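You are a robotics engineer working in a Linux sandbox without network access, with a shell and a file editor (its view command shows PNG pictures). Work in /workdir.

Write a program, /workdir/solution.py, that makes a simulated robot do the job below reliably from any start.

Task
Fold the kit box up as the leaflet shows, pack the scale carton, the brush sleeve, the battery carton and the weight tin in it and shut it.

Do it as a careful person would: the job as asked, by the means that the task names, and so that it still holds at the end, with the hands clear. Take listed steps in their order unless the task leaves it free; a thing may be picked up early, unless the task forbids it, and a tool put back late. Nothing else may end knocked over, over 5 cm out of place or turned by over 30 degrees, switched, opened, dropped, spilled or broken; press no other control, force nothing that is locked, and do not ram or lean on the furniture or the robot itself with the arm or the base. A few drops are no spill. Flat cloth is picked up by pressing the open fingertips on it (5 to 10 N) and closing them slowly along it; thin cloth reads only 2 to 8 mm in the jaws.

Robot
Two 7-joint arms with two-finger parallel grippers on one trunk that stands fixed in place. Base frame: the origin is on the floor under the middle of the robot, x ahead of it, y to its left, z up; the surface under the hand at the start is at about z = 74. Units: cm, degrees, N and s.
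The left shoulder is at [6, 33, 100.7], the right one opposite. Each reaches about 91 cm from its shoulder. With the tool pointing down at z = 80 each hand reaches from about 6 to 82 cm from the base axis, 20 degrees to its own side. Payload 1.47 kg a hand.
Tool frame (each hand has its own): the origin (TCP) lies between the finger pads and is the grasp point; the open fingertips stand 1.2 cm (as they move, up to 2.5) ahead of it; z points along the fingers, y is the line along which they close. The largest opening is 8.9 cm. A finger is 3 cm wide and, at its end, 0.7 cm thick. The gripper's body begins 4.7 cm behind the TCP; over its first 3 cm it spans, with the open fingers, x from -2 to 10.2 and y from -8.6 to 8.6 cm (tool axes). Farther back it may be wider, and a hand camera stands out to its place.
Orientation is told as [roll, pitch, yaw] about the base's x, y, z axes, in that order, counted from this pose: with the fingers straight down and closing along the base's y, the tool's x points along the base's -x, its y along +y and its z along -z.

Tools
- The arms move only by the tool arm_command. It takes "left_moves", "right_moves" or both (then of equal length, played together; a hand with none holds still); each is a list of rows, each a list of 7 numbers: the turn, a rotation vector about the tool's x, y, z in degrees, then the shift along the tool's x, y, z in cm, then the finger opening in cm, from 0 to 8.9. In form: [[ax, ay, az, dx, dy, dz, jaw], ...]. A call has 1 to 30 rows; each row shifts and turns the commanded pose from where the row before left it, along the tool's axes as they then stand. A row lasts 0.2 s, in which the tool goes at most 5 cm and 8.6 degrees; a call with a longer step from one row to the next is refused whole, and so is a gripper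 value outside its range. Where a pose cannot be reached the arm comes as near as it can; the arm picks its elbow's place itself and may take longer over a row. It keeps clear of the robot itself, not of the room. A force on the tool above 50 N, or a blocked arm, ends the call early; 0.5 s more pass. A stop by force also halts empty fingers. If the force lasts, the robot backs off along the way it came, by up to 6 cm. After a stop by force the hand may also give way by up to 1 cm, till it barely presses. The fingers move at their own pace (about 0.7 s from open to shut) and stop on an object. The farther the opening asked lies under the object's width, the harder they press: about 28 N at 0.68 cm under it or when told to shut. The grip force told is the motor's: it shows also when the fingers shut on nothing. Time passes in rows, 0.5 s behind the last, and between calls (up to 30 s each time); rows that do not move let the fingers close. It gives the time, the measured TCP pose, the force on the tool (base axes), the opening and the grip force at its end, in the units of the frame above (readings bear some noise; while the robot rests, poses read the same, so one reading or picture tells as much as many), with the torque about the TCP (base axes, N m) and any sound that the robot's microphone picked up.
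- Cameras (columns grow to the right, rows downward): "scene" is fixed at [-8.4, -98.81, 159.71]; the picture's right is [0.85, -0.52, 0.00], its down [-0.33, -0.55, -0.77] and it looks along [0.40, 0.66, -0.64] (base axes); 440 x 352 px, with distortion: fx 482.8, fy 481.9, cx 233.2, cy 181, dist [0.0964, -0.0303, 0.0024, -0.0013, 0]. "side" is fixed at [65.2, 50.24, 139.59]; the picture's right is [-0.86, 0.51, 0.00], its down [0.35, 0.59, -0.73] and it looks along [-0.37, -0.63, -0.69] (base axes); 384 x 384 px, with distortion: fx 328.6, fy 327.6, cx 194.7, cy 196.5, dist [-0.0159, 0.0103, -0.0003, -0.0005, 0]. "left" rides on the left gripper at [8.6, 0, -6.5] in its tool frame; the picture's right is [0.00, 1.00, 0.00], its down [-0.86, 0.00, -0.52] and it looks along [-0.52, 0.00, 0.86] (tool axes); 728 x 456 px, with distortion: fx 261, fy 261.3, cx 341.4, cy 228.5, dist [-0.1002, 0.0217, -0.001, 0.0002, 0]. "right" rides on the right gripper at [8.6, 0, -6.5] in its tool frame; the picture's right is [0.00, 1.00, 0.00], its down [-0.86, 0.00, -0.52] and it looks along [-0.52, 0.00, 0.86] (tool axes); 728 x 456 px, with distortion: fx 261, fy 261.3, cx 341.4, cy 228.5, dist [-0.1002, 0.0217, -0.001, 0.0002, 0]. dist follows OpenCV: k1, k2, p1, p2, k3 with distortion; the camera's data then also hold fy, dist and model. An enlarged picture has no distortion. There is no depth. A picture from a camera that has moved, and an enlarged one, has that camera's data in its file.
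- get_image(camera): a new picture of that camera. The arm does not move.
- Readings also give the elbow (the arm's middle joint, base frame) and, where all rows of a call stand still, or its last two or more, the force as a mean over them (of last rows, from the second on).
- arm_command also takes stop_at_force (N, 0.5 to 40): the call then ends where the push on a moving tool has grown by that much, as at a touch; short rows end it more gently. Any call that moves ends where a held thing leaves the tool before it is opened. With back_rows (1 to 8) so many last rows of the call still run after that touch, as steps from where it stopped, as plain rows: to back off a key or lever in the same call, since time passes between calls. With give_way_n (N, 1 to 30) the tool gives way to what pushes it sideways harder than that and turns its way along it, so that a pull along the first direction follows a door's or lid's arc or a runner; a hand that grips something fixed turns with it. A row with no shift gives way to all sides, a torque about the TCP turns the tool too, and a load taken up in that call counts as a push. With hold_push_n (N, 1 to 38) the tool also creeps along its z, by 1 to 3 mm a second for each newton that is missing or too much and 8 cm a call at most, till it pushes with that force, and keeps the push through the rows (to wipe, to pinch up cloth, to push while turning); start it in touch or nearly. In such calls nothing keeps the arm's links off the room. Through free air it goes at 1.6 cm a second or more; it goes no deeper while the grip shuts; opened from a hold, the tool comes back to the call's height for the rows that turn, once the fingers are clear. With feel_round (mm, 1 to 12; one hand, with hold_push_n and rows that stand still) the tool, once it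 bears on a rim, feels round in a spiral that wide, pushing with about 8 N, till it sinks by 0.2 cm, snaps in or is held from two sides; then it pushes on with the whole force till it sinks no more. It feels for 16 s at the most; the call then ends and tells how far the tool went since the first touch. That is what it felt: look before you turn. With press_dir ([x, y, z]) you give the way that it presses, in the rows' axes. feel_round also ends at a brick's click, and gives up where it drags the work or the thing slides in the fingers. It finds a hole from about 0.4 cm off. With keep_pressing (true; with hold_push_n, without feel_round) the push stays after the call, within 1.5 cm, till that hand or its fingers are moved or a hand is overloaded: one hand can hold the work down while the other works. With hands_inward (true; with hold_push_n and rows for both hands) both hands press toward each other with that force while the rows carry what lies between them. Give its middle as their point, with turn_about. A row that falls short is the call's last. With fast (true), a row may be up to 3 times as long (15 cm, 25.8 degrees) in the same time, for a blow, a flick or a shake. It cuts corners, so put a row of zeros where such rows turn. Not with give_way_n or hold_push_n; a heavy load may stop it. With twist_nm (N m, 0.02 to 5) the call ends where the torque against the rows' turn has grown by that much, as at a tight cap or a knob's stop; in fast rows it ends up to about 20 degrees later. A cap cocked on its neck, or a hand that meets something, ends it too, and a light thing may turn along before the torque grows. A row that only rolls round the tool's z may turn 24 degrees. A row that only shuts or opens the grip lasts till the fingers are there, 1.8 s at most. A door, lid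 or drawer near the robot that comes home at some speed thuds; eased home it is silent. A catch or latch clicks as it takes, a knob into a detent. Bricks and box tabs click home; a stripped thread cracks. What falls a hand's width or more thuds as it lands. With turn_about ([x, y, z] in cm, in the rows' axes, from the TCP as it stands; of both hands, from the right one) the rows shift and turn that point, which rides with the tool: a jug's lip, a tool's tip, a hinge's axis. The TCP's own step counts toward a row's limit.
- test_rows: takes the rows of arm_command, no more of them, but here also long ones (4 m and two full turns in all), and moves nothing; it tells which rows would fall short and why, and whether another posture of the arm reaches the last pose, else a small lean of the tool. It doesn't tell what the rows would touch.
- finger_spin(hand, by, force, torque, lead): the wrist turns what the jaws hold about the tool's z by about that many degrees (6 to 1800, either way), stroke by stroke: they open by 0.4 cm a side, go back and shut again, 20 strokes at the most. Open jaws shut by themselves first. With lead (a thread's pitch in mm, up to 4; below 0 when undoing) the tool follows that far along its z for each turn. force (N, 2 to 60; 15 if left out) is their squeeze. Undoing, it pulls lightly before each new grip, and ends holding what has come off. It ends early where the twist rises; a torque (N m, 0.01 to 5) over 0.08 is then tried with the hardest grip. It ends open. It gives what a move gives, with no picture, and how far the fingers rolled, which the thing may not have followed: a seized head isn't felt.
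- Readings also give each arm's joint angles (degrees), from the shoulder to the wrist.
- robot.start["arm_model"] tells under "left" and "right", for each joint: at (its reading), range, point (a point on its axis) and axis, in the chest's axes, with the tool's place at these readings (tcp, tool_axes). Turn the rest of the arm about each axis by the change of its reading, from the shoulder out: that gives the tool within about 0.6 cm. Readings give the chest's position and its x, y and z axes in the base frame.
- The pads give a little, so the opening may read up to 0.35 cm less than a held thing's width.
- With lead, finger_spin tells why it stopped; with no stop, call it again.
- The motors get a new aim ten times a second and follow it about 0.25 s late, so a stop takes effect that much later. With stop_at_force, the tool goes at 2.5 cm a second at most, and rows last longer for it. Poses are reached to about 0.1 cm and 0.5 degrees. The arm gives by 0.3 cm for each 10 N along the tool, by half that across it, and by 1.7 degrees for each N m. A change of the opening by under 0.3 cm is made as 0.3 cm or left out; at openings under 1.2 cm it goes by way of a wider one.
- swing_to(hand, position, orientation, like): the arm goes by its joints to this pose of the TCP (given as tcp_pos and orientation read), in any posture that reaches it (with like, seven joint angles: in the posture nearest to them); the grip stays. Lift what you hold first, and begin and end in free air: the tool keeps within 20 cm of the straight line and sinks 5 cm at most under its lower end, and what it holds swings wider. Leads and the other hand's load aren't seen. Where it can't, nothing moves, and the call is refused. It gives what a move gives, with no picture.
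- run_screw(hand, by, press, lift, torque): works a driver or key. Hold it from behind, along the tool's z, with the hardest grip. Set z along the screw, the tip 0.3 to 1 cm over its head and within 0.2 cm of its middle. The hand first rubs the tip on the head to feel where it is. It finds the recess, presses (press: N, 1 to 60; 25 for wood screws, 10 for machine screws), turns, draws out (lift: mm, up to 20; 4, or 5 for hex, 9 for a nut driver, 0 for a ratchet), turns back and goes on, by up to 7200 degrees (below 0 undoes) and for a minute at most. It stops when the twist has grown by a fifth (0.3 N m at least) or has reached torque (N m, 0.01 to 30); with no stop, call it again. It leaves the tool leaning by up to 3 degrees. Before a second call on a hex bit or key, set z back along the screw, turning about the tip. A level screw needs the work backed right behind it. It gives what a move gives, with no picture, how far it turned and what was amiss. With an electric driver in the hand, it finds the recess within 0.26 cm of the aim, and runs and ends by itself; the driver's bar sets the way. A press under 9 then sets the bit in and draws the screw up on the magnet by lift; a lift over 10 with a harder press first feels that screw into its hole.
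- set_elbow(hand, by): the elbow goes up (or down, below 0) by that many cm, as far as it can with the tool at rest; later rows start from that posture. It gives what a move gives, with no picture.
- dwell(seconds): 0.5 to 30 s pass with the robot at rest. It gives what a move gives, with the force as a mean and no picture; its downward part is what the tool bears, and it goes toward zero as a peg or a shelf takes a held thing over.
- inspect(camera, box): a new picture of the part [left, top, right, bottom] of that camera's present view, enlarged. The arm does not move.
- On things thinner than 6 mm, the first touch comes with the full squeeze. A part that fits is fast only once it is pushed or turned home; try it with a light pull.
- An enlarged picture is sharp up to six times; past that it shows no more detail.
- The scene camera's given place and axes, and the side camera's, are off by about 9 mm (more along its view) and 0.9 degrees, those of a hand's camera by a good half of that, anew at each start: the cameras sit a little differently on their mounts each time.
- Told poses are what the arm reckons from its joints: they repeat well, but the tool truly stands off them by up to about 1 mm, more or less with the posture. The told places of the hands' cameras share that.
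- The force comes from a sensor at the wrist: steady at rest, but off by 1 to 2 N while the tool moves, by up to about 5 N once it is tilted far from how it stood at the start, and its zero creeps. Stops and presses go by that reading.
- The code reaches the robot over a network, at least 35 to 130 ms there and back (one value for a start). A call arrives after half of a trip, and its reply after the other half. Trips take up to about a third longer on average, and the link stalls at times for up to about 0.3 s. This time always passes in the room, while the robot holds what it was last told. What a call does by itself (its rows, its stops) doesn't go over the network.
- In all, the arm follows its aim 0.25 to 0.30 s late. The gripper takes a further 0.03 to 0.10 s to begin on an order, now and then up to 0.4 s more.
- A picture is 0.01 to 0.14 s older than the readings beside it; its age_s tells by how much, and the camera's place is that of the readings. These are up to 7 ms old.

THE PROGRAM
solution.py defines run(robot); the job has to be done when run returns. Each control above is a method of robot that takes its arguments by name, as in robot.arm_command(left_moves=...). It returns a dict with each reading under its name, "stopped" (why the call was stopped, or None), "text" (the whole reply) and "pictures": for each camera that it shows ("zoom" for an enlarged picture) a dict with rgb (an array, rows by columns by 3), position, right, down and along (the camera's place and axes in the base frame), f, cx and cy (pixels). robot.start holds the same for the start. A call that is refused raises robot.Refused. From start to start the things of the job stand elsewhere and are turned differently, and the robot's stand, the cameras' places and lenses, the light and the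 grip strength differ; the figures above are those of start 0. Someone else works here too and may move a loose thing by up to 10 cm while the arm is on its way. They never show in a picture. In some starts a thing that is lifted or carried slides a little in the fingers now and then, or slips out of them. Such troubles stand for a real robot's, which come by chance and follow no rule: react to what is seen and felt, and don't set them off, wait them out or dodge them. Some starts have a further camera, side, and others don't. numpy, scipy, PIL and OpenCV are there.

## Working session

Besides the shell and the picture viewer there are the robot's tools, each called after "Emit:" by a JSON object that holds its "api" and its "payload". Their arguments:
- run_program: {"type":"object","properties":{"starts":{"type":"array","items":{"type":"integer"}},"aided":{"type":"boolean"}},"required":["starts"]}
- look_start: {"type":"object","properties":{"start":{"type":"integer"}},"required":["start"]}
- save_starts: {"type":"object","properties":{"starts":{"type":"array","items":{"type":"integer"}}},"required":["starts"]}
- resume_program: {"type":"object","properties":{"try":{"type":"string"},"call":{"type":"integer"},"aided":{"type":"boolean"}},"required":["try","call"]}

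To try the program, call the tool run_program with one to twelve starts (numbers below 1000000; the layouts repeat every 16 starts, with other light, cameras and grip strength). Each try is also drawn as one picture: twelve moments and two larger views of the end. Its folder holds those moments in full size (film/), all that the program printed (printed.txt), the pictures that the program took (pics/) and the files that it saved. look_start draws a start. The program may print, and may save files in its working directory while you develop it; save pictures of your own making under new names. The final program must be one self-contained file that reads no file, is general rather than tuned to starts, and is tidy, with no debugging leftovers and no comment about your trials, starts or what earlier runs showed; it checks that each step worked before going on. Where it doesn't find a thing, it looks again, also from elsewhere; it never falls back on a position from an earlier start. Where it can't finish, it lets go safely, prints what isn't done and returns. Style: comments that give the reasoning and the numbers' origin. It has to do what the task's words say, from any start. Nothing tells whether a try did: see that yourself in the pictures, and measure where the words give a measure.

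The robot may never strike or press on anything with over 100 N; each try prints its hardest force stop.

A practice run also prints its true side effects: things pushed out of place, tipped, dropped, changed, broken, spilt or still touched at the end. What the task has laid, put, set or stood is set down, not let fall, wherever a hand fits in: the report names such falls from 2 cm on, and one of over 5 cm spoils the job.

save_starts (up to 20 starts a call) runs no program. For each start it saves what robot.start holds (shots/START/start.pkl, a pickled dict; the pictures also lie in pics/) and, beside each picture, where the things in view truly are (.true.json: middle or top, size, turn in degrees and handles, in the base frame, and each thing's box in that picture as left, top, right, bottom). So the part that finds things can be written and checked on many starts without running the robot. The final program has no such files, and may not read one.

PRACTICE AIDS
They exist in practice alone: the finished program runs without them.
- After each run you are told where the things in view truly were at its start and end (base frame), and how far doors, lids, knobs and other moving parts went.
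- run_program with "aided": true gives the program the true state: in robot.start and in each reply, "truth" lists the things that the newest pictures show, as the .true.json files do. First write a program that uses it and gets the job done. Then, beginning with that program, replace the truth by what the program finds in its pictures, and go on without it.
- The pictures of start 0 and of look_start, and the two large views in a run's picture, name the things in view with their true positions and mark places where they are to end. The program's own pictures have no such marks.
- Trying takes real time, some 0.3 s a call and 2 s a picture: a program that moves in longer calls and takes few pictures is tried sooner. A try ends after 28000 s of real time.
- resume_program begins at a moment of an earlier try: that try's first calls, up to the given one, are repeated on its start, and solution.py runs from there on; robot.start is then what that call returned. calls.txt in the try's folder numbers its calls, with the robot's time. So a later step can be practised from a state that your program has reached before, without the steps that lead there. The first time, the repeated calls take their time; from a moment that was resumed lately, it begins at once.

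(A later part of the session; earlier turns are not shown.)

```bash
cd /workdir; cat src/d1_view.py src/d2_things.py src/d3_eyes.py
```

```text
# ---------------------------------------------------------------------------------- pictures

def hand_spheres(jaw):
    """A gripper as balls (x, y, z, radius) in tool axes: fingers, knuckles, body, then camera."""
    balls = [(x, jaw / 2 + 0.6, tip_ahead(jaw) - z, 0.95) for x in (-1, 0, 1) for z in (0.6, 1.6, 2.6, 3.6)]
    balls += [(0, jaw / 2 + 1.7, -1.8, 1.7), (0, 3.3 + 0.3 * jaw, -3.7, 2.4),
              (0, 2.5, -7, 3.4), (0, 2, -12, 4.2)]
    return np.array(balls + [(x, -y, z, r) for x, y, z, r in balls]
                    + [(0, 0, -17, 5), (0, 0, -23, 5.5), (-4.5, 0, -10, 2.7), (9.4, 0, -8.2, 2.6)])


class View:
    """One picture of a hand's camera, with the hands that may hide something in it."""
    OFFSETS = np.arange(-60, 61) * 0.05     # cm across a line at which its surroundings are read

    def __init__(self, picture, hand):
        self.picture, self.hand, self.rgb = picture, hand, picture['rgb']
        # Logarithms make contrasts independent of the light.
        self.log = np.log(self.rgb.astype(np.float32) + 10) - hand.cast
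        self.grey = self.log.mean(2)
        balls = []
        for each in (hand.link.left, hand.link.right):
            own = hand_spheres(each.width)[:-1 if each is hand else None]
            balls.append(np.c_[each.pose[0] + own[:, :3] @ each.pose[1].T, own[:, 3]])
        self.balls = np.vstack(balls)
        self.correct(hand.mount)

    def correct(self, mount):
        axes = np.array([self.picture[key] for key in ('right', 'down', 'along')]).T
        self.eye = vec(*self.picture['position']) + axes @ mount[:3]
        self.axes = axes @ Rotation.from_rotvec(mount[3:], degrees=True).as_matrix()

    def project(self, points):
        lens, d = self.picture, (points - self.eye) @ self.axes
        x, y = (d[..., i] / np.maximum(d[..., 2], 1e-3) for i in (0, 1))
        k1, k2, p1, p2, k3 = lens.get('dist', [0] * 5)
        r2 = np.minimum(x * x + y * y, 9)
        gain = 1 + r2 * (k1 + r2 * (k2 + r2 * k3))
        return np.stack([lens['f'] * (x * gain + 2 * p1 * x * y + p2 * (r2 + 2 * x * x)) + lens['cx'],
                         lens.get('fy', lens['f']) * (y * gain + p1 * (r2 + 2 * y * y) + 2 * p2 * x * y)
                         + lens['cy']], -1)

    def sample(self, image, points):
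        """An image's values at a 2-D array of points."""
        pixels = self.project(points).astype(np.float32)
        return cv2.remap(image, pixels, None, cv2.INTER_LINEAR, borderMode=cv2.BORDER_REPLICATE)

    def shows(self, points):
        """Which points lie inside the picture and behind no hand."""
        pixels = self.project(points)
        seen = ((pixels > 4) & (pixels < vec(*self.grey.shape[::-1]) - 5)).all(-1)
        way, far = unit(points - self.eye), norm(points - self.eye)
        for *centre, radius in self.balls:
            along = way @ (centre - self.eye)
            seen &= (along < 0) | (along > far) | (norm(centre - self.eye) ** 2 - along ** 2 > radius ** 2)
        return seen

    def evidence(self, points, runs, dark):
        """For short pieces of line: the direction across each, and how much the picture looks like
        that line (below 1, about 0 by chance) at each offset. Flat creases and slots are dark
        lines; any other edge shows as a change of brightness."""
        across = unit(np.cross(runs, points - self.eye))
        strips = (points[:, None, None] + across[:, None, None] * self.OFFSETS[:, None, None]
                  + runs[:, None, None] * np.linspace(-0.45, 0.45, 8)[:, None])
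        profile = self.sample(self.grey, strips.reshape(len(points), -1, 3))
        profile = profile.reshape(len(points), -1, 8).mean(2)
        soft = gaussian_filter1d(profile, 1.6, axis=1)
        line = np.maximum(np.minimum(np.roll(soft, 8, 1), np.roll(soft, -8, 1)) - soft, 0)
        edge = 6 * gaussian_filter1d(np.abs(gaussian_filter1d(profile, 1.0, axis=1, order=1)), 2.5, axis=1)
        # Strengths level off, so that no single hard shadow outweighs many faint lines.
        strength = np.where(dark[:, None], line / (line + 0.04), edge / (edge + 0.12))
        return across, strength - gaussian_filter1d(strength, 14, axis=1)


# ------------------------------------------------------------------------------ seeing the box

def pieces(start, end):
    """A line cut into pieces of about 2 cm: their middles and their runs."""
    count = max(1, round(norm(end - start) / 2))
    return [(start + (end - start) * (k + 0.5) / count, (end - start) / count) for k in range(count)]


def panel_lines(name):
    """A panel's pieces of line as middles, runs, and kinds: cut edge, crease or slot."""
    corners = [vec(*corner, CARD / 2) for corner in PANELS[name][1]]
    if name == 'floor':
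        lines = [(vec(s * 3.45, 7.05, CARD), vec(s * 7, 7.05, CARD), 'slot') for s in (-1, 1)]
    else:
        lines = [(corners[-1], corners[0], 'crease')]
        joints = [HINGE[child] for child in CREASES if PANELS[child][0] == name]
        lines += [(a, b, 'cut') for a, b in zip(corners, corners[1:]) if norm(b - a) > 1
                  and not any(norm((a + b) / 2 - joint) < 0.5 for joint in joints)]
    return [np.array(column) for column in zip(*[
        (*piece, kind) for a, b, kind in lines for piece in pieces(a, b)])]


LINES = {name: panel_lines(name) for name in PANELS}


def box_lines(box, view, names=PANELS, changed=None):
    """The pieces of line of these panels that the view should show: middles, runs, and which of
    them are dark lines."""
    eye = box.local(view.eye)
    folded = {name: box.folded(name, changed or {}) for name in PANELS}
    found = []
    for name in names:
        if 'front ear' in name and box.angles['wall top'] > 60:
            continue    # it is inside the double wall
        middles, runs, kinds = LINES[name]
        turn, shift = folded[name]
        middles, dark = middles @ turn.T + shift, kinds == 'slot'
        if name != 'floor':
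            # A crease shows at the card's surface: inside the fold or outside, as the eye stands.
            crease = kinds == 'crease'
            faces = np.array([turn[:, 2], folded[PANELS[name][0]][0][:, 2]])
            inside = (faces @ (eye - middles[0]) > 0).all()
            corner = CARD / 2 * faces.sum(0) / max(1 + faces[0] @ faces[1], 0.7)
            middles[crease] += corner if inside else -corner
            dark |= crease & (faces[0] @ faces[1] > cos(15))
        found.append((middles, runs @ turn.T, dark))
    middles, runs, dark = map(np.concatenate, zip(*found))
    # Leave out what is seen nearly end-on, and what lies over 0.7 behind another panel.
    seen = view.shows(box.at(middles)) & (norm(np.cross(unit(runs), unit(middles - eye))) > 0.35)
    for name, (turn, shift) in folded.items():
        start, end = (eye - shift) @ turn, (middles - shift) @ turn
        rise = end[:, 2] - start[2]
        part = (CARD / 2 - start[2]) / np.where(np.abs(rise) < 1e-6, 1e-6, rise)
        hit = (start + (end - start) * part[:, None])[:, None, :2] - PANELS[name][1]
        sides = np.roll(PANELS[name][1], -1, 0) - PANELS[name][1]
        turning = np.sign(sides[:, 0] * hit[..., 1] - sides[:, 1] * hit[..., 0])
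        within = np.abs(turning.sum(1)) == len(sides)
        seen &= ~(within & (part > 0) & ((1 - part) * norm(end - start) > 0.7))
    return box.at(middles[seen]), runs[seen] @ box.axes.T, dark[seen]


def search_blank(view):
    """Find the flat blank anywhere on the table by its creases and slots: (score, pose)."""
    scale = 4       # pixels a cm
    # The lines along u and those along v, on a sheet of 32 x 46 with the floor's middle at (16, 30).
    masks = np.zeros((2, 32 * scale, 46 * scale), np.float32)
    for middles, runs, kinds in LINES.values():
        for middle, run in zip(middles[kinds != 'cut'], runs[kinds != 'cut']):
            ends = [tuple(int(round(x)) for x in ((middle + k * run)[1::-1] + (30, 16)) * scale)
                    for k in (-0.5, 0.5)]
            cv2.line(masks[int(abs(run[1]) > abs(run[0]))], *ends, 1)
    # The table in front of the robot, seen from straight above and turned to each yaw in turn.
    u, v = np.meshgrid(np.arange(-36, 36, 1 / scale), np.arange(-52, 38, 1 / scale), indexing='ij')
    best = 0, (0, 0, 0)
    for yaw in sweep(-51, 51, 1.5):
        points = Box((43, -16, yaw)).at(np.stack([u, v, np.full_like(u, CARD)], -1))
        grey, score = view.sample(view.grey, points), 0
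        for k in (0, 1):
            soft = gaussian_filter1d(gaussian_filter1d(grey, 0.6 * scale, axis=k), 0.15 * scale, axis=1 - k)
            line = np.minimum(np.roll(soft, 2, 1 - k), np.roll(soft, -2, 1 - k)) - soft
            score = score + cv2.matchTemplate(np.clip(line / 0.03, 0, 1), masks[k], cv2.TM_CCORR)
        i, j = np.unravel_index(score.argmax(), score.shape)
        if score[i, j] / masks.sum() > best[0]:
            best = score[i, j] / masks.sum(), (*points[i + 16 * scale, j + 30 * scale, :2], yaw)
    return best


def calibrate(box, views, hands):
    """Fit the flat blank's pose and the errors of both cameras' mounts to several views. The errors
    turn with the hand while the blank stays, which tells them apart."""
    def apply(x):
        box.pose = x[:3].copy()
        for hand, mount in zip(hands, x[3:].reshape(-1, 6)):
            hand.mount = mount.copy()
        for view in views:
            view.correct(view.hand.mount)

    x = np.r_[box.pose, np.zeros(12)]
    for window in (1.2, 0.6, 0.3):
        apply(x)
        marks = []
        for view in views:
            points, runs, dark = box_lines(box, view)
            points, runs = points[dark], runs[dark]
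            across, table = view.evidence(points, runs, dark[dark])
            table[:, np.abs(View.OFFSETS) > window] = 0
            found = view.project(points + across * View.OFFSETS[table.argmax(1), None])
            run = unit(view.project(points + runs / 10) - view.project(points))
            normal = run[:, ::-1] * (1, -1) * norm(points - view.eye)[:, None] / view.picture['f']
            good = table.max(1) > 0.15
            marks.append((box.local(points[good]), found[good], normal[good]))

        def misses(x):
            apply(x)
            # Lines are found to about 0.06 cm; mounts are off by less than 0.8 cm and degrees.
            return np.concatenate([((view.project(box.at(points)) - found) * normal).sum(1) / 0.06
                                   for view, (points, found, normal) in zip(views, marks)] + [x[3:] / 0.8])

        x = least_squares(misses, x, loss='cauchy', f_scale=1 + 2 * window).x
    apply(x)


def fit_pose(box, view, reach, turn=None):
    """Move the box by up to reach cm to where its lines fit the view best; give the evidence per
    piece of line, a little less where few are seen."""
    points, runs, dark = box_lines(box, view)
    if len(points) < 10:
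        return 0.0
    across, table = view.evidence(points, runs, dark)
    arm = points - box.at(0, 0, 0)
    effect = np.c_[across[:, :2], (np.cross(UP, arm) * across).sum(1) * np.radians(1)]
    change = np.zeros(3)
    for span, angle in ((reach, turn or 3 * reach), (0.2, 0.8)):
        steps = np.linspace(-1, 1, 17)
        tries = change + np.stack(np.meshgrid(steps, steps, steps), -1).reshape(-1, 3) * (span, span, angle)
        index = np.rint(tries @ effect.T / 0.05).astype(int).clip(-50, 50) + 60
        scores = table[np.arange(len(points)), index].sum(1) / (len(points) + 10)
        change = tries[scores.argmax()]
    box.pose = box.pose + change
    return scores.max()


def fit_angle(box, view, name, low, high):
    """Set a crease to the angle at which the panels that hang on it fit the view best."""
    moved = [name]
    for other, (parent, _) in PANELS.items():
        if parent in moved:
            moved.append(other)
    angles, scores = sweep(low, high, 1), []
    for angle in angles:
        points, runs, dark = box_lines(box, view, moved, {name: angle})
        scores.append(view.evidence(points, runs, dark)[1][:, 60].sum() if len(points) else 0)
    box.angles[name] = angles[np.argmax(scores)]
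    return max(scores)


def lid_gap(box, view):
    """By how many degrees the lid stands ajar, or 90 if it is wide open. The edges of a shut lid
    are hard to tell from those of the walls, so this goes by the frame that is printed on it."""
    corners = [vec(*corner, 0) for corner in mirrored((8.2, -13.9), (8.2, -26.05))]
    middles, runs = map(np.array, zip(*[piece for a, b in zip(corners, np.roll(corners, 1, 0))
                                        for piece in pieces(a, b)]))
    best = 0.2, 90      # half of what the frame gives where it is in view
    for gap in range(-4, 50):
        turn, shift = box.folded('lid', {'back wall': 88, 'lid': 92 - gap})
        points = box.at(middles @ turn.T + shift)
        _, table = view.evidence(points, runs @ (box.axes @ turn).T, np.full(len(points), True))
        best = max(best, ((table[:, 60] * view.shows(points)).mean(), gap))
    return best[1]


# ---------------------------------------------------------------------- seeing the other things

# Length, width and height.
SIZES = {'scale carton': (10.0, 5.6, 2.1), 'brush sleeve': (9.6, 2.2, 1.7),
         'battery carton': (4.8, 2.4, 1.7), 'weight tin': (4.2, 4.2, 1.9), 'board': (29.0, 17.0, 0.9)}
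# Colours as log(red / green), log(blue / green), read from pictures. The scale carton is dark grey.
COLOURS = {'brush sleeve': vec(-0.45, 0.02), 'battery carton': vec(-0.55, -0.46),
           'weight tin': vec(0.85, -0.14), 'board': vec(-0.08, -0.28), 'card or table': vec(0.27, -0.36)}
CARD_COLOUR = vec(0.17, 0, -0.29)   # its red, green and blue under white light, as logarithms
SEEN = 0.25     # a good scores 0.3 in full glare and 0.7 without; the print on other things, 0.15


def grid(middle, reach, step):
    """A level square of points."""
    count = int(reach / step)
    x, y = np.meshgrid(*[np.arange(-count, count + 1) * step] * 2, indexing='ij')
    return middle + np.stack([x, y, 0 * x], -1)


def rectangle(length, width):
    """Points round a rectangle, a centimetre apart at most."""
    corners = np.array([(1, 1, 0), (1, -1, 0), (-1, -1, 0), (-1, 1, 0)]) * (length, width, 0) / 2
    return np.array([a + (b - a) * t for a, b in zip(corners, np.roll(corners, 1, 0))
                     for t in sweep(0, 1, 1 / norm(b - a))])


def outline(name, place, yaw):
    """Points round a thing's foot."""
    length, width, _ = SIZES[name]
    if name == 'weight tin':
        return place + np.array([rot(UP, a) @ U for a in range(0, 360, 20)]) * width / 2
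    return place + rectangle(length, width) @ rot(UP, yaw).T


def balance(box, views):
    """Learn a camera's colour cast from its views of the blank: plain card has the same colour
    in any light, and the cast is what differs from it."""
    floor = box.at(grid(UP * CARD, 7, 0.5))
    log = np.median([view.sample(view.log, floor) for view in views], axis=(0, 1, 2))
    views[0].hand.cast += log - log[1] - CARD_COLOUR


def likeness(view, name, points):
    """How much the picture looks like a thing at these points: 1 for its colour, -1 for any other.
    White print and glare may be anything, and so may what is hidden."""
    log = cv2.GaussianBlur(view.sample(view.log, points), (0, 0), 0.7)
    colour = log[..., ::2] - log[..., 1:2]
    misfits, depths = {'grey': norm(colour)}, {}
    for other, typical in COLOURS.items():
        # Shadow deepens a colour, and gloss pales that of the goods.
        palest = 0.2 if other == name != 'board' else 0.7
        depths[other] = np.clip(colour @ typical / (typical @ typical), palest, 1.5)
        misfits[other] = norm(colour - depths[other][..., None] * typical)
    misfits['board'] += np.maximum(log.mean(-1) - 5.1, 0)   # it is matt: bright green is a good in glare
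    share = dict(zip(misfits, softmax(-np.array([*misfits.values()]) / 0.04, axis=0)))
    white = share['grey'] * expit((log.mean(-1) - 4.9) / 0.1)
    if name == 'scale carton':
        own, sure = share['grey'] - white, 1
    elif name == 'board':
        own = 1 - share['card or table'] - white
        sure = 1 - share['grey'] - share['weight tin']
    else:
        own, sure = share[name], np.minimum(depths[name] / 0.6, 1)
    return (own * sure + 0.2 * white - (1 - own - white)) * view.shows(points)


def fit_outline(view, name, start, foot):
    """Refine a thing's (x, y, yaw). The side faces show too, so fit the whole body's outline as the
    camera sees it. The score is how much that has the thing's colour, less how much its rim has."""
    length, width, height = SIZES[name]
    step = width / 12
    points = grid(vec(*start[:2], foot + height), length / 2 + width, step / 2)
    like = likeness(view, name, points)

    def beyond_outline(change):
        x, y, yaw = start + change
        top = outline(name, vec(x, y, foot + height), yaw)
        bottom = view.eye + (top - UP * height - view.eye) * (1 - height / (view.eye[2] - foot))
        planes = np.unique(ConvexHull(np.vstack([top, bottom])[:, :2]).equations.round(3), axis=0)
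        return (points[..., :2] @ planes[:, :2].T + planes[:, 2]).max(-1)

    fit = minimize(lambda change: -(like * expit(-4 * beyond_outline(change) / step)).sum(), np.zeros(3),
                   method='Nelder-Mead', bounds=[(-1.2, 1.2), (-1.2, 1.2), (-12, 12)],
                   options=dict(initial_simplex=np.diag([0.4, 0.4, 4, 0])[:, :3], xatol=0.03, fatol=1))
    beyond = beyond_outline(fit.x) / step
    score = like[beyond < 0].mean() - np.maximum(like, 0)[(beyond > 1.5) & (beyond < 4)].mean()
    return score, *(start + fit.x)


def find_thing(view, name, middle, reach, level):
    """Look for a thing around a point: (score, place of its foot, yaw). level tells the ground's
    height at a point."""
    length, width, height = SIZES[name]
    step, size = width / 12, length / 2 + width
    points = grid(vec(*middle[:2], level(middle) + height * 0.7), reach + size, step)
    like = likeness(view, name, points).astype(np.float32)
    patch, rough = grid(np.zeros(3), size, step), []
    for yaw in range(0, 180, 6):
        beyond = (np.abs(patch @ rot(UP, yaw))[..., :2] - (length / 2, width / 2)).max(-1) / width
        inside, ring = [(mask / mask.sum()).astype(np.float32)
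                        for mask in (beyond < 0, (beyond > 0.2) & (beyond < 0.5))]
        score = cv2.filter2D(like, -1, inside) - cv2.filter2D(np.maximum(like, 0), -1, ring)
        score[norm(points[..., :2] - middle[:2]) > reach] = -np.inf
        rough.append((score.max(), *points.reshape(-1, 3)[score.argmax(), :2], yaw))
    # In glare an end face may pass for the whole thing, so also refine the best crosswise match.
    first = max(rough)
    crosswise = max(match for match in rough if abs(sin(match[3] - first[3])) > sin(45))
    score, x, y, yaw = max(fit_outline(view, name, vec(x, y, yaw), level(vec(x, y, 0)))
                           for _, x, y, yaw in (first, crosswise))
    return score, vec(x, y, level(vec(x, y, 0))), yaw


def find_leaflet(views):
    """The foot of the leaflet's stand, where brown table ends and white paper begins, as
    (contrast, x at y = 0, slope)."""
    x, y = np.meshgrid(np.arange(48, 90, 0.25), np.arange(-35, 15), indexing='ij')
    best = (0, np.inf, 0)
    for slope in sweep(-0.3, 0.3, 0.02):
        points = np.stack([x + slope * y, y, np.full_like(x, TABLE)], -1)
        total = 0
        for view in views:
            log = view.sample(view.log, points)
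            step = gaussian_filter1d(log[..., 2] - log[..., 0], 2.5, axis=0, order=1) * 6
            total = total + np.clip(step, -0.3, 0.3) * view.shows(points)
        profile = total.mean(1) / len(views)
        best = max(best, (profile.max(), x[profile.argmax(), 0], slope))
    return best


class Eyes:
    """What the robot knows of the table, and the looks that keep it up to date."""

    def __init__(self, robot):
        self.link = Link(robot)
        self.left, self.right = self.link.left, self.link.right
        self.box = self.board = self.leaflet = None

    def view(self, hand):
        return View(self.link.call('get_image', camera=hand.name)['pictures'][hand.name], hand)

    def survey(self):
        """Find the blank, the board and the leaflet, and learn how the cameras sit."""
        def view_from(hand, place, camera):
            hand.travel(place + shift, tool(camera))
            return self.view(hand)

        for hand in (self.right, self.left):
            hand.home()
        for shift in (vec(0, 0, 0), vec(-4, -4, 0), vec(3, 4, 0)):
            views = []
            for hand, y in ((self.right, -18), (self.left, -2)):
                outward = V * hand.side
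                views += [view_from(hand, vec(42, y, 104) - 6 * outward, -outward),
                          view_from(hand, vec(50, y, 104), U),
                          view_from(hand, vec(42, y, 104) + 6 * outward, outward)]
                if hand is self.right:
                    score, pose = max(search_blank(view) for view in views[1:])
                if score > 0.33:    # chance reaches 0.25
                    # Only views from two heights tell a camera's shift from its tilt.
                    views.append(view_from(hand, Box(pose).at(0, 4 * hand.side - 4, 11), outward))
                hand.travel(vec(44, 29 * hand.side - 5, 104), tool(outward))
            if score <= 0.33:
                continue
            self.box = Box(pose)
            calibrate(self.box, views, (self.right, self.left))
            balance(self.box, [view for view in views if view.hand is self.left])
            agreeing = sum(fit_pose(Box(self.box.pose), view, 0.2) > 0.15 for view in views)
            contrast, *self.leaflet = find_leaflet(views[::2])
            view = self.view(self.left)
            score, *self.board = find_thing(view, 'board', vec(46, 16, 0), 16, lambda _: TABLE)
            # With the cameras' errors known, the views must all put the blank at the same place.
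            if agreeing >= len(views) - 1 and contrast > 0.05 and score > 0.4:
                return
        raise Failed('the blank, the board and the leaflet are not all to be seen')

    def leaflet_foot(self, y):
        """How far ahead the table is free at this y."""
        return self.leaflet[0] + self.leaflet[1] * y

    def board_edge(self, x):
        """How near the board comes to a box that stands at this x."""
        points = outline('board', *self.board)
        away = np.abs(points[:, 0] - x)
        return points[away < away.min() + 8, 1].min()

    def level(self, point):
        """The height of the ground at a point: the box's floor, the board or the table."""
        place, yaw = self.board
        if (np.abs(self.box.local(point)[:2]) < FLOOR).all():
            return TABLE + CARD
        on_board = (np.abs((point - place) @ rot(UP, yaw))[:2] < vec(*SIZES['board'][:2]) / 2).all()
        return TABLE + on_board * SIZES['board'][2]

    def track(self, view):
        """Bring the box's pose up to date; tell whether the view shows the box. A fit at the old
        place may rest on a few parallel lines, so also try wherever someone may have pushed it."""
        box, start, fits = self.box, self.box.pose.copy(), []
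        for shift in grid(np.zeros(3), 10, 2.5).reshape(-1, 3):
            box.pose = start + shift
            fits.append((fit_pose(box, view, 1.5, turn=12), *box.pose))
        box.pose = vec(*max(fits)[1:])
        far = fit_pose(box, view, 1.0) / 1.15, *box.pose    # a new place has to fit clearly better
        box.pose = start
        score, *pose = max(far, (fit_pose(box, view, 1.5), *box.pose))
        seen = score > 0.08     # chance gives 0.05, the box 0.13 to 0.35
        box.pose = vec(*pose) if seen else start
        return seen

    def look(self, hand, place, camera, scan=None):
        """Find the box from a place over it, and measure creases between two limits each."""
        for shift in (vec(0, 0, 0), vec(0, 0, 6), vec(-4, 4 * hand.side, 8)):
            hand.hover(self.box.at(vec(*place) + shift), self.box.axes @ tool(camera))
            view = self.view(hand)
            if self.track(view):
                for name, limits in (scan or {}).items():
                    fit_angle(self.box, view, name, *limits)
                return view
        raise Failed('the box is not to be seen')

    def find_good(self, name):
        """Look for a good in the box and on and around the board, from other sides if glare hides
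        it: (view, place, yaw)."""
        # The last look takes in all the table onto which a good may have been pushed or dropped.
        looks = (vec(0, -1, 22), V, 17), (vec(0, -4, 25), U, 20), (vec(-5, 3, 28), V, 30)
        for shift, camera, reach in looks:
            view = self.look(self.left, shift - 2 * V, camera)
            score, place, yaw = find_thing(view, name, self.box.at(0, 0, 0), 10, self.level)
            if score < SEEN:
                self.left.home()    # with a good in the hand, the arm has no such way to untwist
                self.left.travel(self.board[0] + shift, tool(camera))
                view = self.view(self.left)
                score, *board = find_thing(view, 'board', self.board[0], 11, lambda _: TABLE)
                if score > 0.5:
                    self.board = board
                score, place, yaw = find_thing(view, name, self.board[0], reach, self.level)
            if score >= SEEN:
                return view, place, yaw
        raise Failed(f'the {name} is not to be seen')
```

```bash
cd /workdir; sed -n 1,300p src/e_steps.py
```

```text
# ------------------------------------------------------------------------------------ the job

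NEAREST = 42    # with the box any nearer, the right elbow is fully bent at the panels on the near side


def front_point(front, top, inner, along, u=0.0):
    """A point on the inner wall, along cm from its crease, for these three crease angles."""
    return (HINGE['front wall'] + U * u + LENGTH['front wall'] * rising(V, front)
            + LENGTH['wall top'] * rising(V, front + top) + along * rising(V, front + top + inner))


def lid_point(back, lid, along, u=0.0):
    """A point on the lid, along cm from its crease, for these two crease angles."""
    return (HINGE['back wall'] + U * u + LENGTH['back wall'] * rising(-V, back)
            + along * rising(-V, back + lid))


def behind(hinge, out, length, angle, radius, axes):
    """The pose in which a shut finger's back lies against the outer face of a raised panel.
    Up to 90 degrees the panel's edge rides on the finger; beyond, the fingertip presses the face."""
    along, normal = rising(out, angle), rising(out, angle - 90)
    finger = -np.sign(axes[:, 1] @ out)
    if angle <= 90:
        # The finger reaches up to 2.4 below the edge, which bears on its bar, 1.3 from the middle.
        edge = hinge + along * length + normal * CARD / 2
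        overlap = min(edge[2] - 0.2, np.interp(angle, [40, 90], [2.4, length - radius + 0.8]))
        edge -= out * np.interp(angle, [15, 30, 60, 90], [0, 0.3, 0.3, 0])
        return edge - axes @ vec(0, finger * 1.3, tip_ahead(0) - overlap), axes, 0.0
    tip = foremost(tip_points(0, [finger]) @ axes.T, -normal)
    return hinge + along * radius + normal * CARD / 2 - tip, axes, 0.0


def behind_lid(angle):
    """The finger's pose behind the lid; the angle is the back wall's and the lid's together."""
    lid = max(angle - 90, min(12, angle / 5))   # the lid's crease gives 12 before the wall stands
    # While the lid is low, an upright finger would push it edge-on: a leaning one ramps it up.
    axes = tool(U, -V, np.interp(angle, [20, 60, 160], [40, 0, 30]))
    return behind(lid_point(angle - lid, lid, 0, -3.5), -V, 14.4, angle,
                  np.interp(angle, [90, 170], [12.6, 10.5]), axes)


class Folder(Eyes):
    """The steps of the leaflet. Each begins with a look and raises Failed if it did not work."""

    def attempt(self, hand, step, *arguments):
        """Do a step; if it fails, take the hand back and try again."""
        for _ in range(2):
            try:
                return step(*arguments)
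            except Failed as error:
                print('Trying again:', error)
                hand.withdraw()
        return step(*arguments)

    # ---- holding and moving the box

    def hold(self, hand, point, axes, force=35):
        """Pin the box with shut fingers. The hand keeps pressing while the other one works: with
        35 N on it, friction holds the blank against a push of about 10 N."""
        box = self.box
        self.look(hand, (0, point[1] / 4, 22), U)
        position, _, _ = touching(point, UP, axes)
        # A stretched arm bears less: 73 from its shoulder, it stalls under 35 N.
        force = min(force, float(np.interp(norm((box.at(position) - hand.shoulder)[:2]), [67, 78], [38, 25])))
        hand.travel(*box.put(position + UP * 9, axes, 0.0))
        if hand.move(box.at(position + UP * 0.7), stop_at_force=8):
            raise Failed('the finger meets something above the place where it is to hold the box')
        hand.pin(force)
        if hand.force[2] < force / 2 or box.local(hand.pose[0])[2] < position[2] - 1.5:
            raise Failed('the finger misses the box')

    def let_go(self, hand):
        """Ease the push off first, or the arm would spring sideways and take the box along."""
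        hand.press(1, 3)
        hand.come_off(UP * 2)
        hand.shift(UP * 11)

    def slide_blank(self, goal):
        """Press the flat blank with both hands and slide it to a pose. The pads grip card better
        than the table does, and two of them, 27 apart, can also turn it."""
        box, link = self.box, self.link
        spots = {self.right: vec(0, -17, CARD + tip_ahead(0)), self.left: vec(0, 10, CARD + tip_ahead(0))}
        for hand, spot in spots.items():
            hand.travel(*box.put(spot + UP * 12, tool(V * hand.side), 0.0))
        before = box.pose
        if not self.track(self.view(self.right)) or norm(box.pose[:2] - before[:2]) > 1.5:
            return      # it has been moved meanwhile
        link.play({hand: [(box.at(spot + UP * 0.4), hand.aim[1], None)] for hand, spot in spots.items()})
        link.play({hand: [(*hand.aim, None)] * 6 for hand in spots}, hold_push_n=12)
        change, middle = goal - box.pose, box.at(0, 0, 0)
        # Half a centimetre a row; a degree moves the farther hand by 0.3.
        parts = sweep(0, 1, 0.5 / max(norm(change[:2]), abs(change[2]) * 0.3, 0.5))[1:]
        link.play({hand: [(middle + vec(*change[:2], 0) * t + rot(UP, change[2] * t) @ (hand.aim[0] - middle),
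                           rot(UP, change[2] * t) @ hand.aim[1], None) for t in parts]
                   for hand in spots}, hold_push_n=12)
        link.play({hand: [(hand.aim[0] + UP * z, hand.aim[1], None) for z in (1, 14)] for hand in spots})
        for hand in spots:
            hand.aim = hand.pose
        box.pose = goal.copy()

    def place_blank(self):
        """Lay the blank straight, with room for a finger all round it, and pin it. The inner wall's
        edge is 19.15 from the middle; the far side wall's is at 15, and a hand behind it needs 3
        more at the least."""
        left, right = self.left, self.right
        self.survey()
        y = self.board_edge(self.leaflet_foot(0) - 21) - 19.15 - 2.5
        foot = self.leaflet_foot(y - 5)
        # The farther right the blank lies, the nearer it has to be for the left arm to reach it;
        # but the table may end as little as 39 before the leaflet.
        x = np.clip(np.interp(y, [-22, -16], [42, 49]), foot - 23, foot - 21)
        goal = vec(max(x, min(NEAREST, foot - 20)), y, 0)

        def in_place(slack):
            return norm(self.box.pose[:2] - goal[:2]) < slack and abs(self.box.pose[2]) < 3 * slack

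        for _ in range(7):
            if in_place(1):
                right.travel(*self.box.put(vec(-6, -30, 20), tool(-V)))
                self.attempt(left, self.hold, left, vec(0, 4, CARD), tool(-V, V, 45))
                self.look(right, (-3, -8, 18), -V)
                if in_place(2):
                    return
                self.let_go(left)
                left.travel(*self.box.put(vec(0, 24, 22), tool(V)))
            self.slide_blank(goal)
            left.travel(*self.box.put(vec(0, 24, 22), tool(V)))
            self.look(right, (0, -10, 24), -V)
        raise Failed('the blank does not slide to its place')

    # ---- raising a panel that lies flat

    def stroke(self, hand, edge, out, radius, camera, force, angles):
        """Set one pad on the table by a panel's edge, push against the edge and rise along an arc:
        friction takes the edge up. Tell through how many of the angles it stayed on the pad."""
        box, jaw, gap = self.box, 4.0, 0.6
        axes = tool(camera, out, 6)     # the lean keeps the other finger 0.4 higher, over the card
        pad = axes @ vec(0, np.sign(axes[:, 1] @ out) * jaw / 2, tip_ahead(jaw))
        start = edge + out * gap - pad
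        hand.travel(*box.put(start + UP * 6, axes, jaw))
        hand.move(box.at(start + UP * 0.35))
        free = hand.force
        hand.press(6, 4, may_stop=True)
        # The finger slides up to the edge and on by as much as it yields, at about 16 N a cm.
        hand.shift(box.axes @ -out * (gap + 0.1 + force / 16), step=0.12, may_stop=True, **hand.pushing(6))
        kept = 0
        for a0, a1 in zip([0, *angles], angles):
            centre = hand.aim[0] - box.axes @ rising(out, a0) * radius
            arc = np.linspace(a0, a1, min(int(radius * (a1 - a0) / 8), 30))     # 0.14 cm a row
            hand.follow([(centre + box.axes @ rising(out, a) * radius, hand.aim[1], None) for a in arc],
                        may_stop=True, **hand.pushing(force, box.axes @ -out))
            if norm(hand.force - free) < 1.3:   # no more than the sensor's drift: it has slipped off
                break
            kept += 1
        hand.shift(box.axes @ out * ((start - box.local(hand.aim[0])) @ out), step=0.7, may_stop=True)
        hand.come_off(UP)
        return kept

    def lift(self, hand, name, hinge, length, camera, place, first_radius=None):
        """Bend a flat panel up so far that it stays off the table and a finger fits behind it.
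        Flat card takes 13 N to start; once its edge is off the table, 5 N carry it further."""
        out = OUT[name]
        edge = hinge * vec(1, 1, 0) + out * length
        for _ in range(4):
            started = self.stroke(hand, edge, out, first_radius or length, camera, 13, [25, 40])
            self.look(hand, place, camera)
            if started:
                raised = self.stroke(hand, edge, out, length, camera, 5, [35, 62]) == 2
                self.box.angles[name] = 27 if raised else 15
                self.look(hand, place, camera)
                if raised:
                    return
        raise Failed(f'the {name} does not come off the table')

    def push_over(self, hand, hinge, out, length, camera, angle, trail):
        """Push a raised panel over with the back of a shut finger and hold it there a while. Open
        fingers would curl in under such a load."""
        def at(a, overlap=0.9):
            axes = tool(camera, out, np.interp(a, [90, 150], [0, trail]))
            return behind(hinge, out, length, a, length - overlap, axes)

        box = self.box
        start, axes, _ = at(15)
        start = start + out * 0.8
        hand.travel(*box.put(start + UP * 7, axes, 0.0))
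        # The gap may be narrow, with the leaflet's stand close behind: feel the way down. From the
        # last centimetre the finger reaches under the panel all the same.
        if hand.move(box.at(start), stop_at_force=8) and hand.pose[0][2] > box.at(start)[2] + 1:
            raise Failed('something is in the way behind a panel')
        hand.follow(box.path(map(at, sweep(15, 90, 5))))
        hand.follow(box.path(map(at, sweep(95, angle, 5))), stop_at_force=25)
        self.link.dwell(12)
        # On the way back the finger lies lower, or the panel's edge would catch under its bar.
        hand.follow(box.path(at(a, 1.7) for a in sweep(angle - 18, 95, 8)))
        hand.shift(box.axes @ out * 2, step=0.7)
        hand.shift(UP * 6)

    def fold_flat_panel(self, name, across, camera, angle, wanted, place, trail=0):
        """Card springs back to about two thirds of what it is folded beyond 14 degrees, if it is
        held for 10 s. So fold a panel to an angle well past the one wanted, and measure from a place
        where it rests. The finger works this far across from the panel's middle, and its wrist
        trails by up to trail degrees."""
        hand, box = self.right, self.box
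        hinge = HINGE[name] + across
        self.look(hand, place, camera)
        if box.angles[name] < 45:
            self.lift(hand, name, hinge, LENGTH[name], camera, place)
        for extra in (0, 6):
            self.push_over(hand, hinge, OUT[name], LENGTH[name], camera, angle + extra, trail)
            box.angles[name] = wanted
            self.look(hand, place, camera, {name: (25, 115)})
            if box.angles[name] > wanted - 7:
                break
        if box.angles[name] < wanted - 18:
            raise Failed(f'the {name} does not stay up')

    # ---- ears

    def sweep_ear(self, hand, side, end, angle):
        """Swing an ear in with the fingertip just over the floor; a higher push tips the side wall."""
        hinge, inward, outward = vec(side * 9.65, end * 7.33, 0), -U * side, V * end

        def at(a, clear=0.0):
            along, ahead = outward * cos(a) + inward * sin(a), inward * cos(a) - outward * sin(a)
            # The wrist trails. It also leans aside: to the left, or the far front ear is out of
            # reach, and off its own shoulder on the way to the near back ear.
            aside = {(1, 1): 15 * max(cos(a), 0), (-1, -1): 8 * clear * off_shoulder}
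            lean = -ahead * 10 + V * aside.get((side, end), 0)
            axes = tool(outward, lean, norm(lean))
            points = tip_points(0) @ axes.T
            tip = foremost(points * vec(1, 1, 0), ahead) + UP * points[:, 2].min()
            # It pushes 4.3 out on an ear 5.9 long, and passes 0.35 over the card.
            return hinge + along * 4.3 - ahead * CARD / 2 - inward * clear + UP * 0.65 - tip, axes, 0.0

        box = self.box
        off_shoulder = np.sign(box.at(hinge + outward * 4.3)[1] - hand.shoulder[1])
        start, axes, _ = at(0, 2.4)
        hand.travel(*box.put(start + UP * 9, axes, 0.0))
        if hand.move(box.at(start), stop_at_force=8):
            raise Failed('something is in the way beside an ear')
        hand.follow(box.path([at(0, 1.3), *map(at, sweep(0, angle, 10))]), step=1, stop_at_force=15)
        self.link.dwell(8)
        hand.follow(box.path(map(at, sweep(angle, 60, 15))), step=1.5)
        hand.shift(UP * 8)

    def fold_ear(self, hand, where, end, angle):
        """An ear that rests at 65 or more is taken along by the wall that comes up outside it."""
        side, toward = SIDES[where], 1 if end == 'front' else -1
        name, place = f'{where} {end} ear', (side * 6, toward * 8, 18)
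        self.look(hand, place, V * toward)
        self.sweep_ear(hand, side, toward, angle)
        self.box.angles[name] = 84
        self.look(hand, place, V * toward, {where + ' side': (65, 100), name: (20, 125)})
        if self.box.angles[name] < 65:
            raise Failed(f'the {name} does not stay in')

    # ---- front wall

    def crease_inner_wall(self):
        """Take the inner wall by its faces and turn it. A push on its face would bend only the
        crease of the wall top, and the wall would later jam edge-on against the floor."""
        hand, box = self.left, self.box

        def at(front, top, inner, jaw, along=5.2):
            # Working off the middle and leaning toward the robot keeps the wrist within reach. If
            # the box is far off, the pads twist on the card to lean more, and keep off the near ear.
            more = far * np.interp(front + top + inner, [75, 135], [0, 1])
            axes = tool(U, V, 90 - front - top - inner) @ rot(V, 8 + 17 * more)
            return front_point(front, top, inner, along, far - 1), axes, jaw

        self.look(hand, (0, 12, 18), U)
        far = np.interp(norm(box.pose[:2] - hand.shoulder[:2]), [65, 68], [0, 1])
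        if box.angles['front wall'] < 20:
            # The first stroke bends the nearest creases, 5.9 from the edge, whatever its arc.
            length = sum(LENGTH[name] for name in ('front wall', 'wall top', 'inner wall'))
            self.lift(hand, 'front wall', HINGE['front wall'], length, U, (0, 12, 18), 5.9)
        # The wall rests at about 27: the lower finger goes under it and lifts it into the grip.
        position, axes = at(38, 0, 0, 8.0, 6.4)[0], at(45, 0, 0, 8.0)[1]
        # Leaning so, the hand comes nearly in line with the forearm, where the wrist can flip over.
        # With the shoulder turned toward the box from the outset, the wrist stays bent.
        ready = position - axes[:, 2] * 6 + UP * 2
        hand.home()
        hand.swing(box.at(ready + UP * 8), box.axes @ axes, [55, -15, -30, 145, 60, 35, -15])
        hand.move(box.at(ready), jaw=8.0)
        hand.move(box.at(position), step=2)
        hand.follow(box.path(at(44 + 8 * t, 0, 0, 7 - 5.5 * t, 6.2 - t) for t in sweep(0, 1, 0.2)))
        if not hand.pinch_card():
            box.angles['front wall'] = 15
            raise Failed('the inner wall is not between the fingers')
        # The front wall goes flat again meanwhile, so that the hand turns over the floor.
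        hand.follow(box.path(at(np.interp(t, [0, 0.6], [52, 1]), 5 * t, 130 * t, 0.0)
                             for t in sweep(0.04, 1, 0.04)), stop_at_force=30)
        self.link.dwell(8)
        # Back to where the crease rests, with the front wall bent up to stay off the table.
        hand.follow(box.path(at(np.interp(t, [0.3, 1], [1, 55]), 5, np.interp(t, [0, 0.6], [130, 72]), 0.0)
                             for t in sweep(0.07, 1, 0.07)))
        self.link.dwell(3)
        hand.follow(box.path(at(a, 5, 72, 0.0) for a in (50, 45, 40, 35)))
        hand.grip(4.0)
        hand.shift(hand.aim[1][:, 2] * -6)
```

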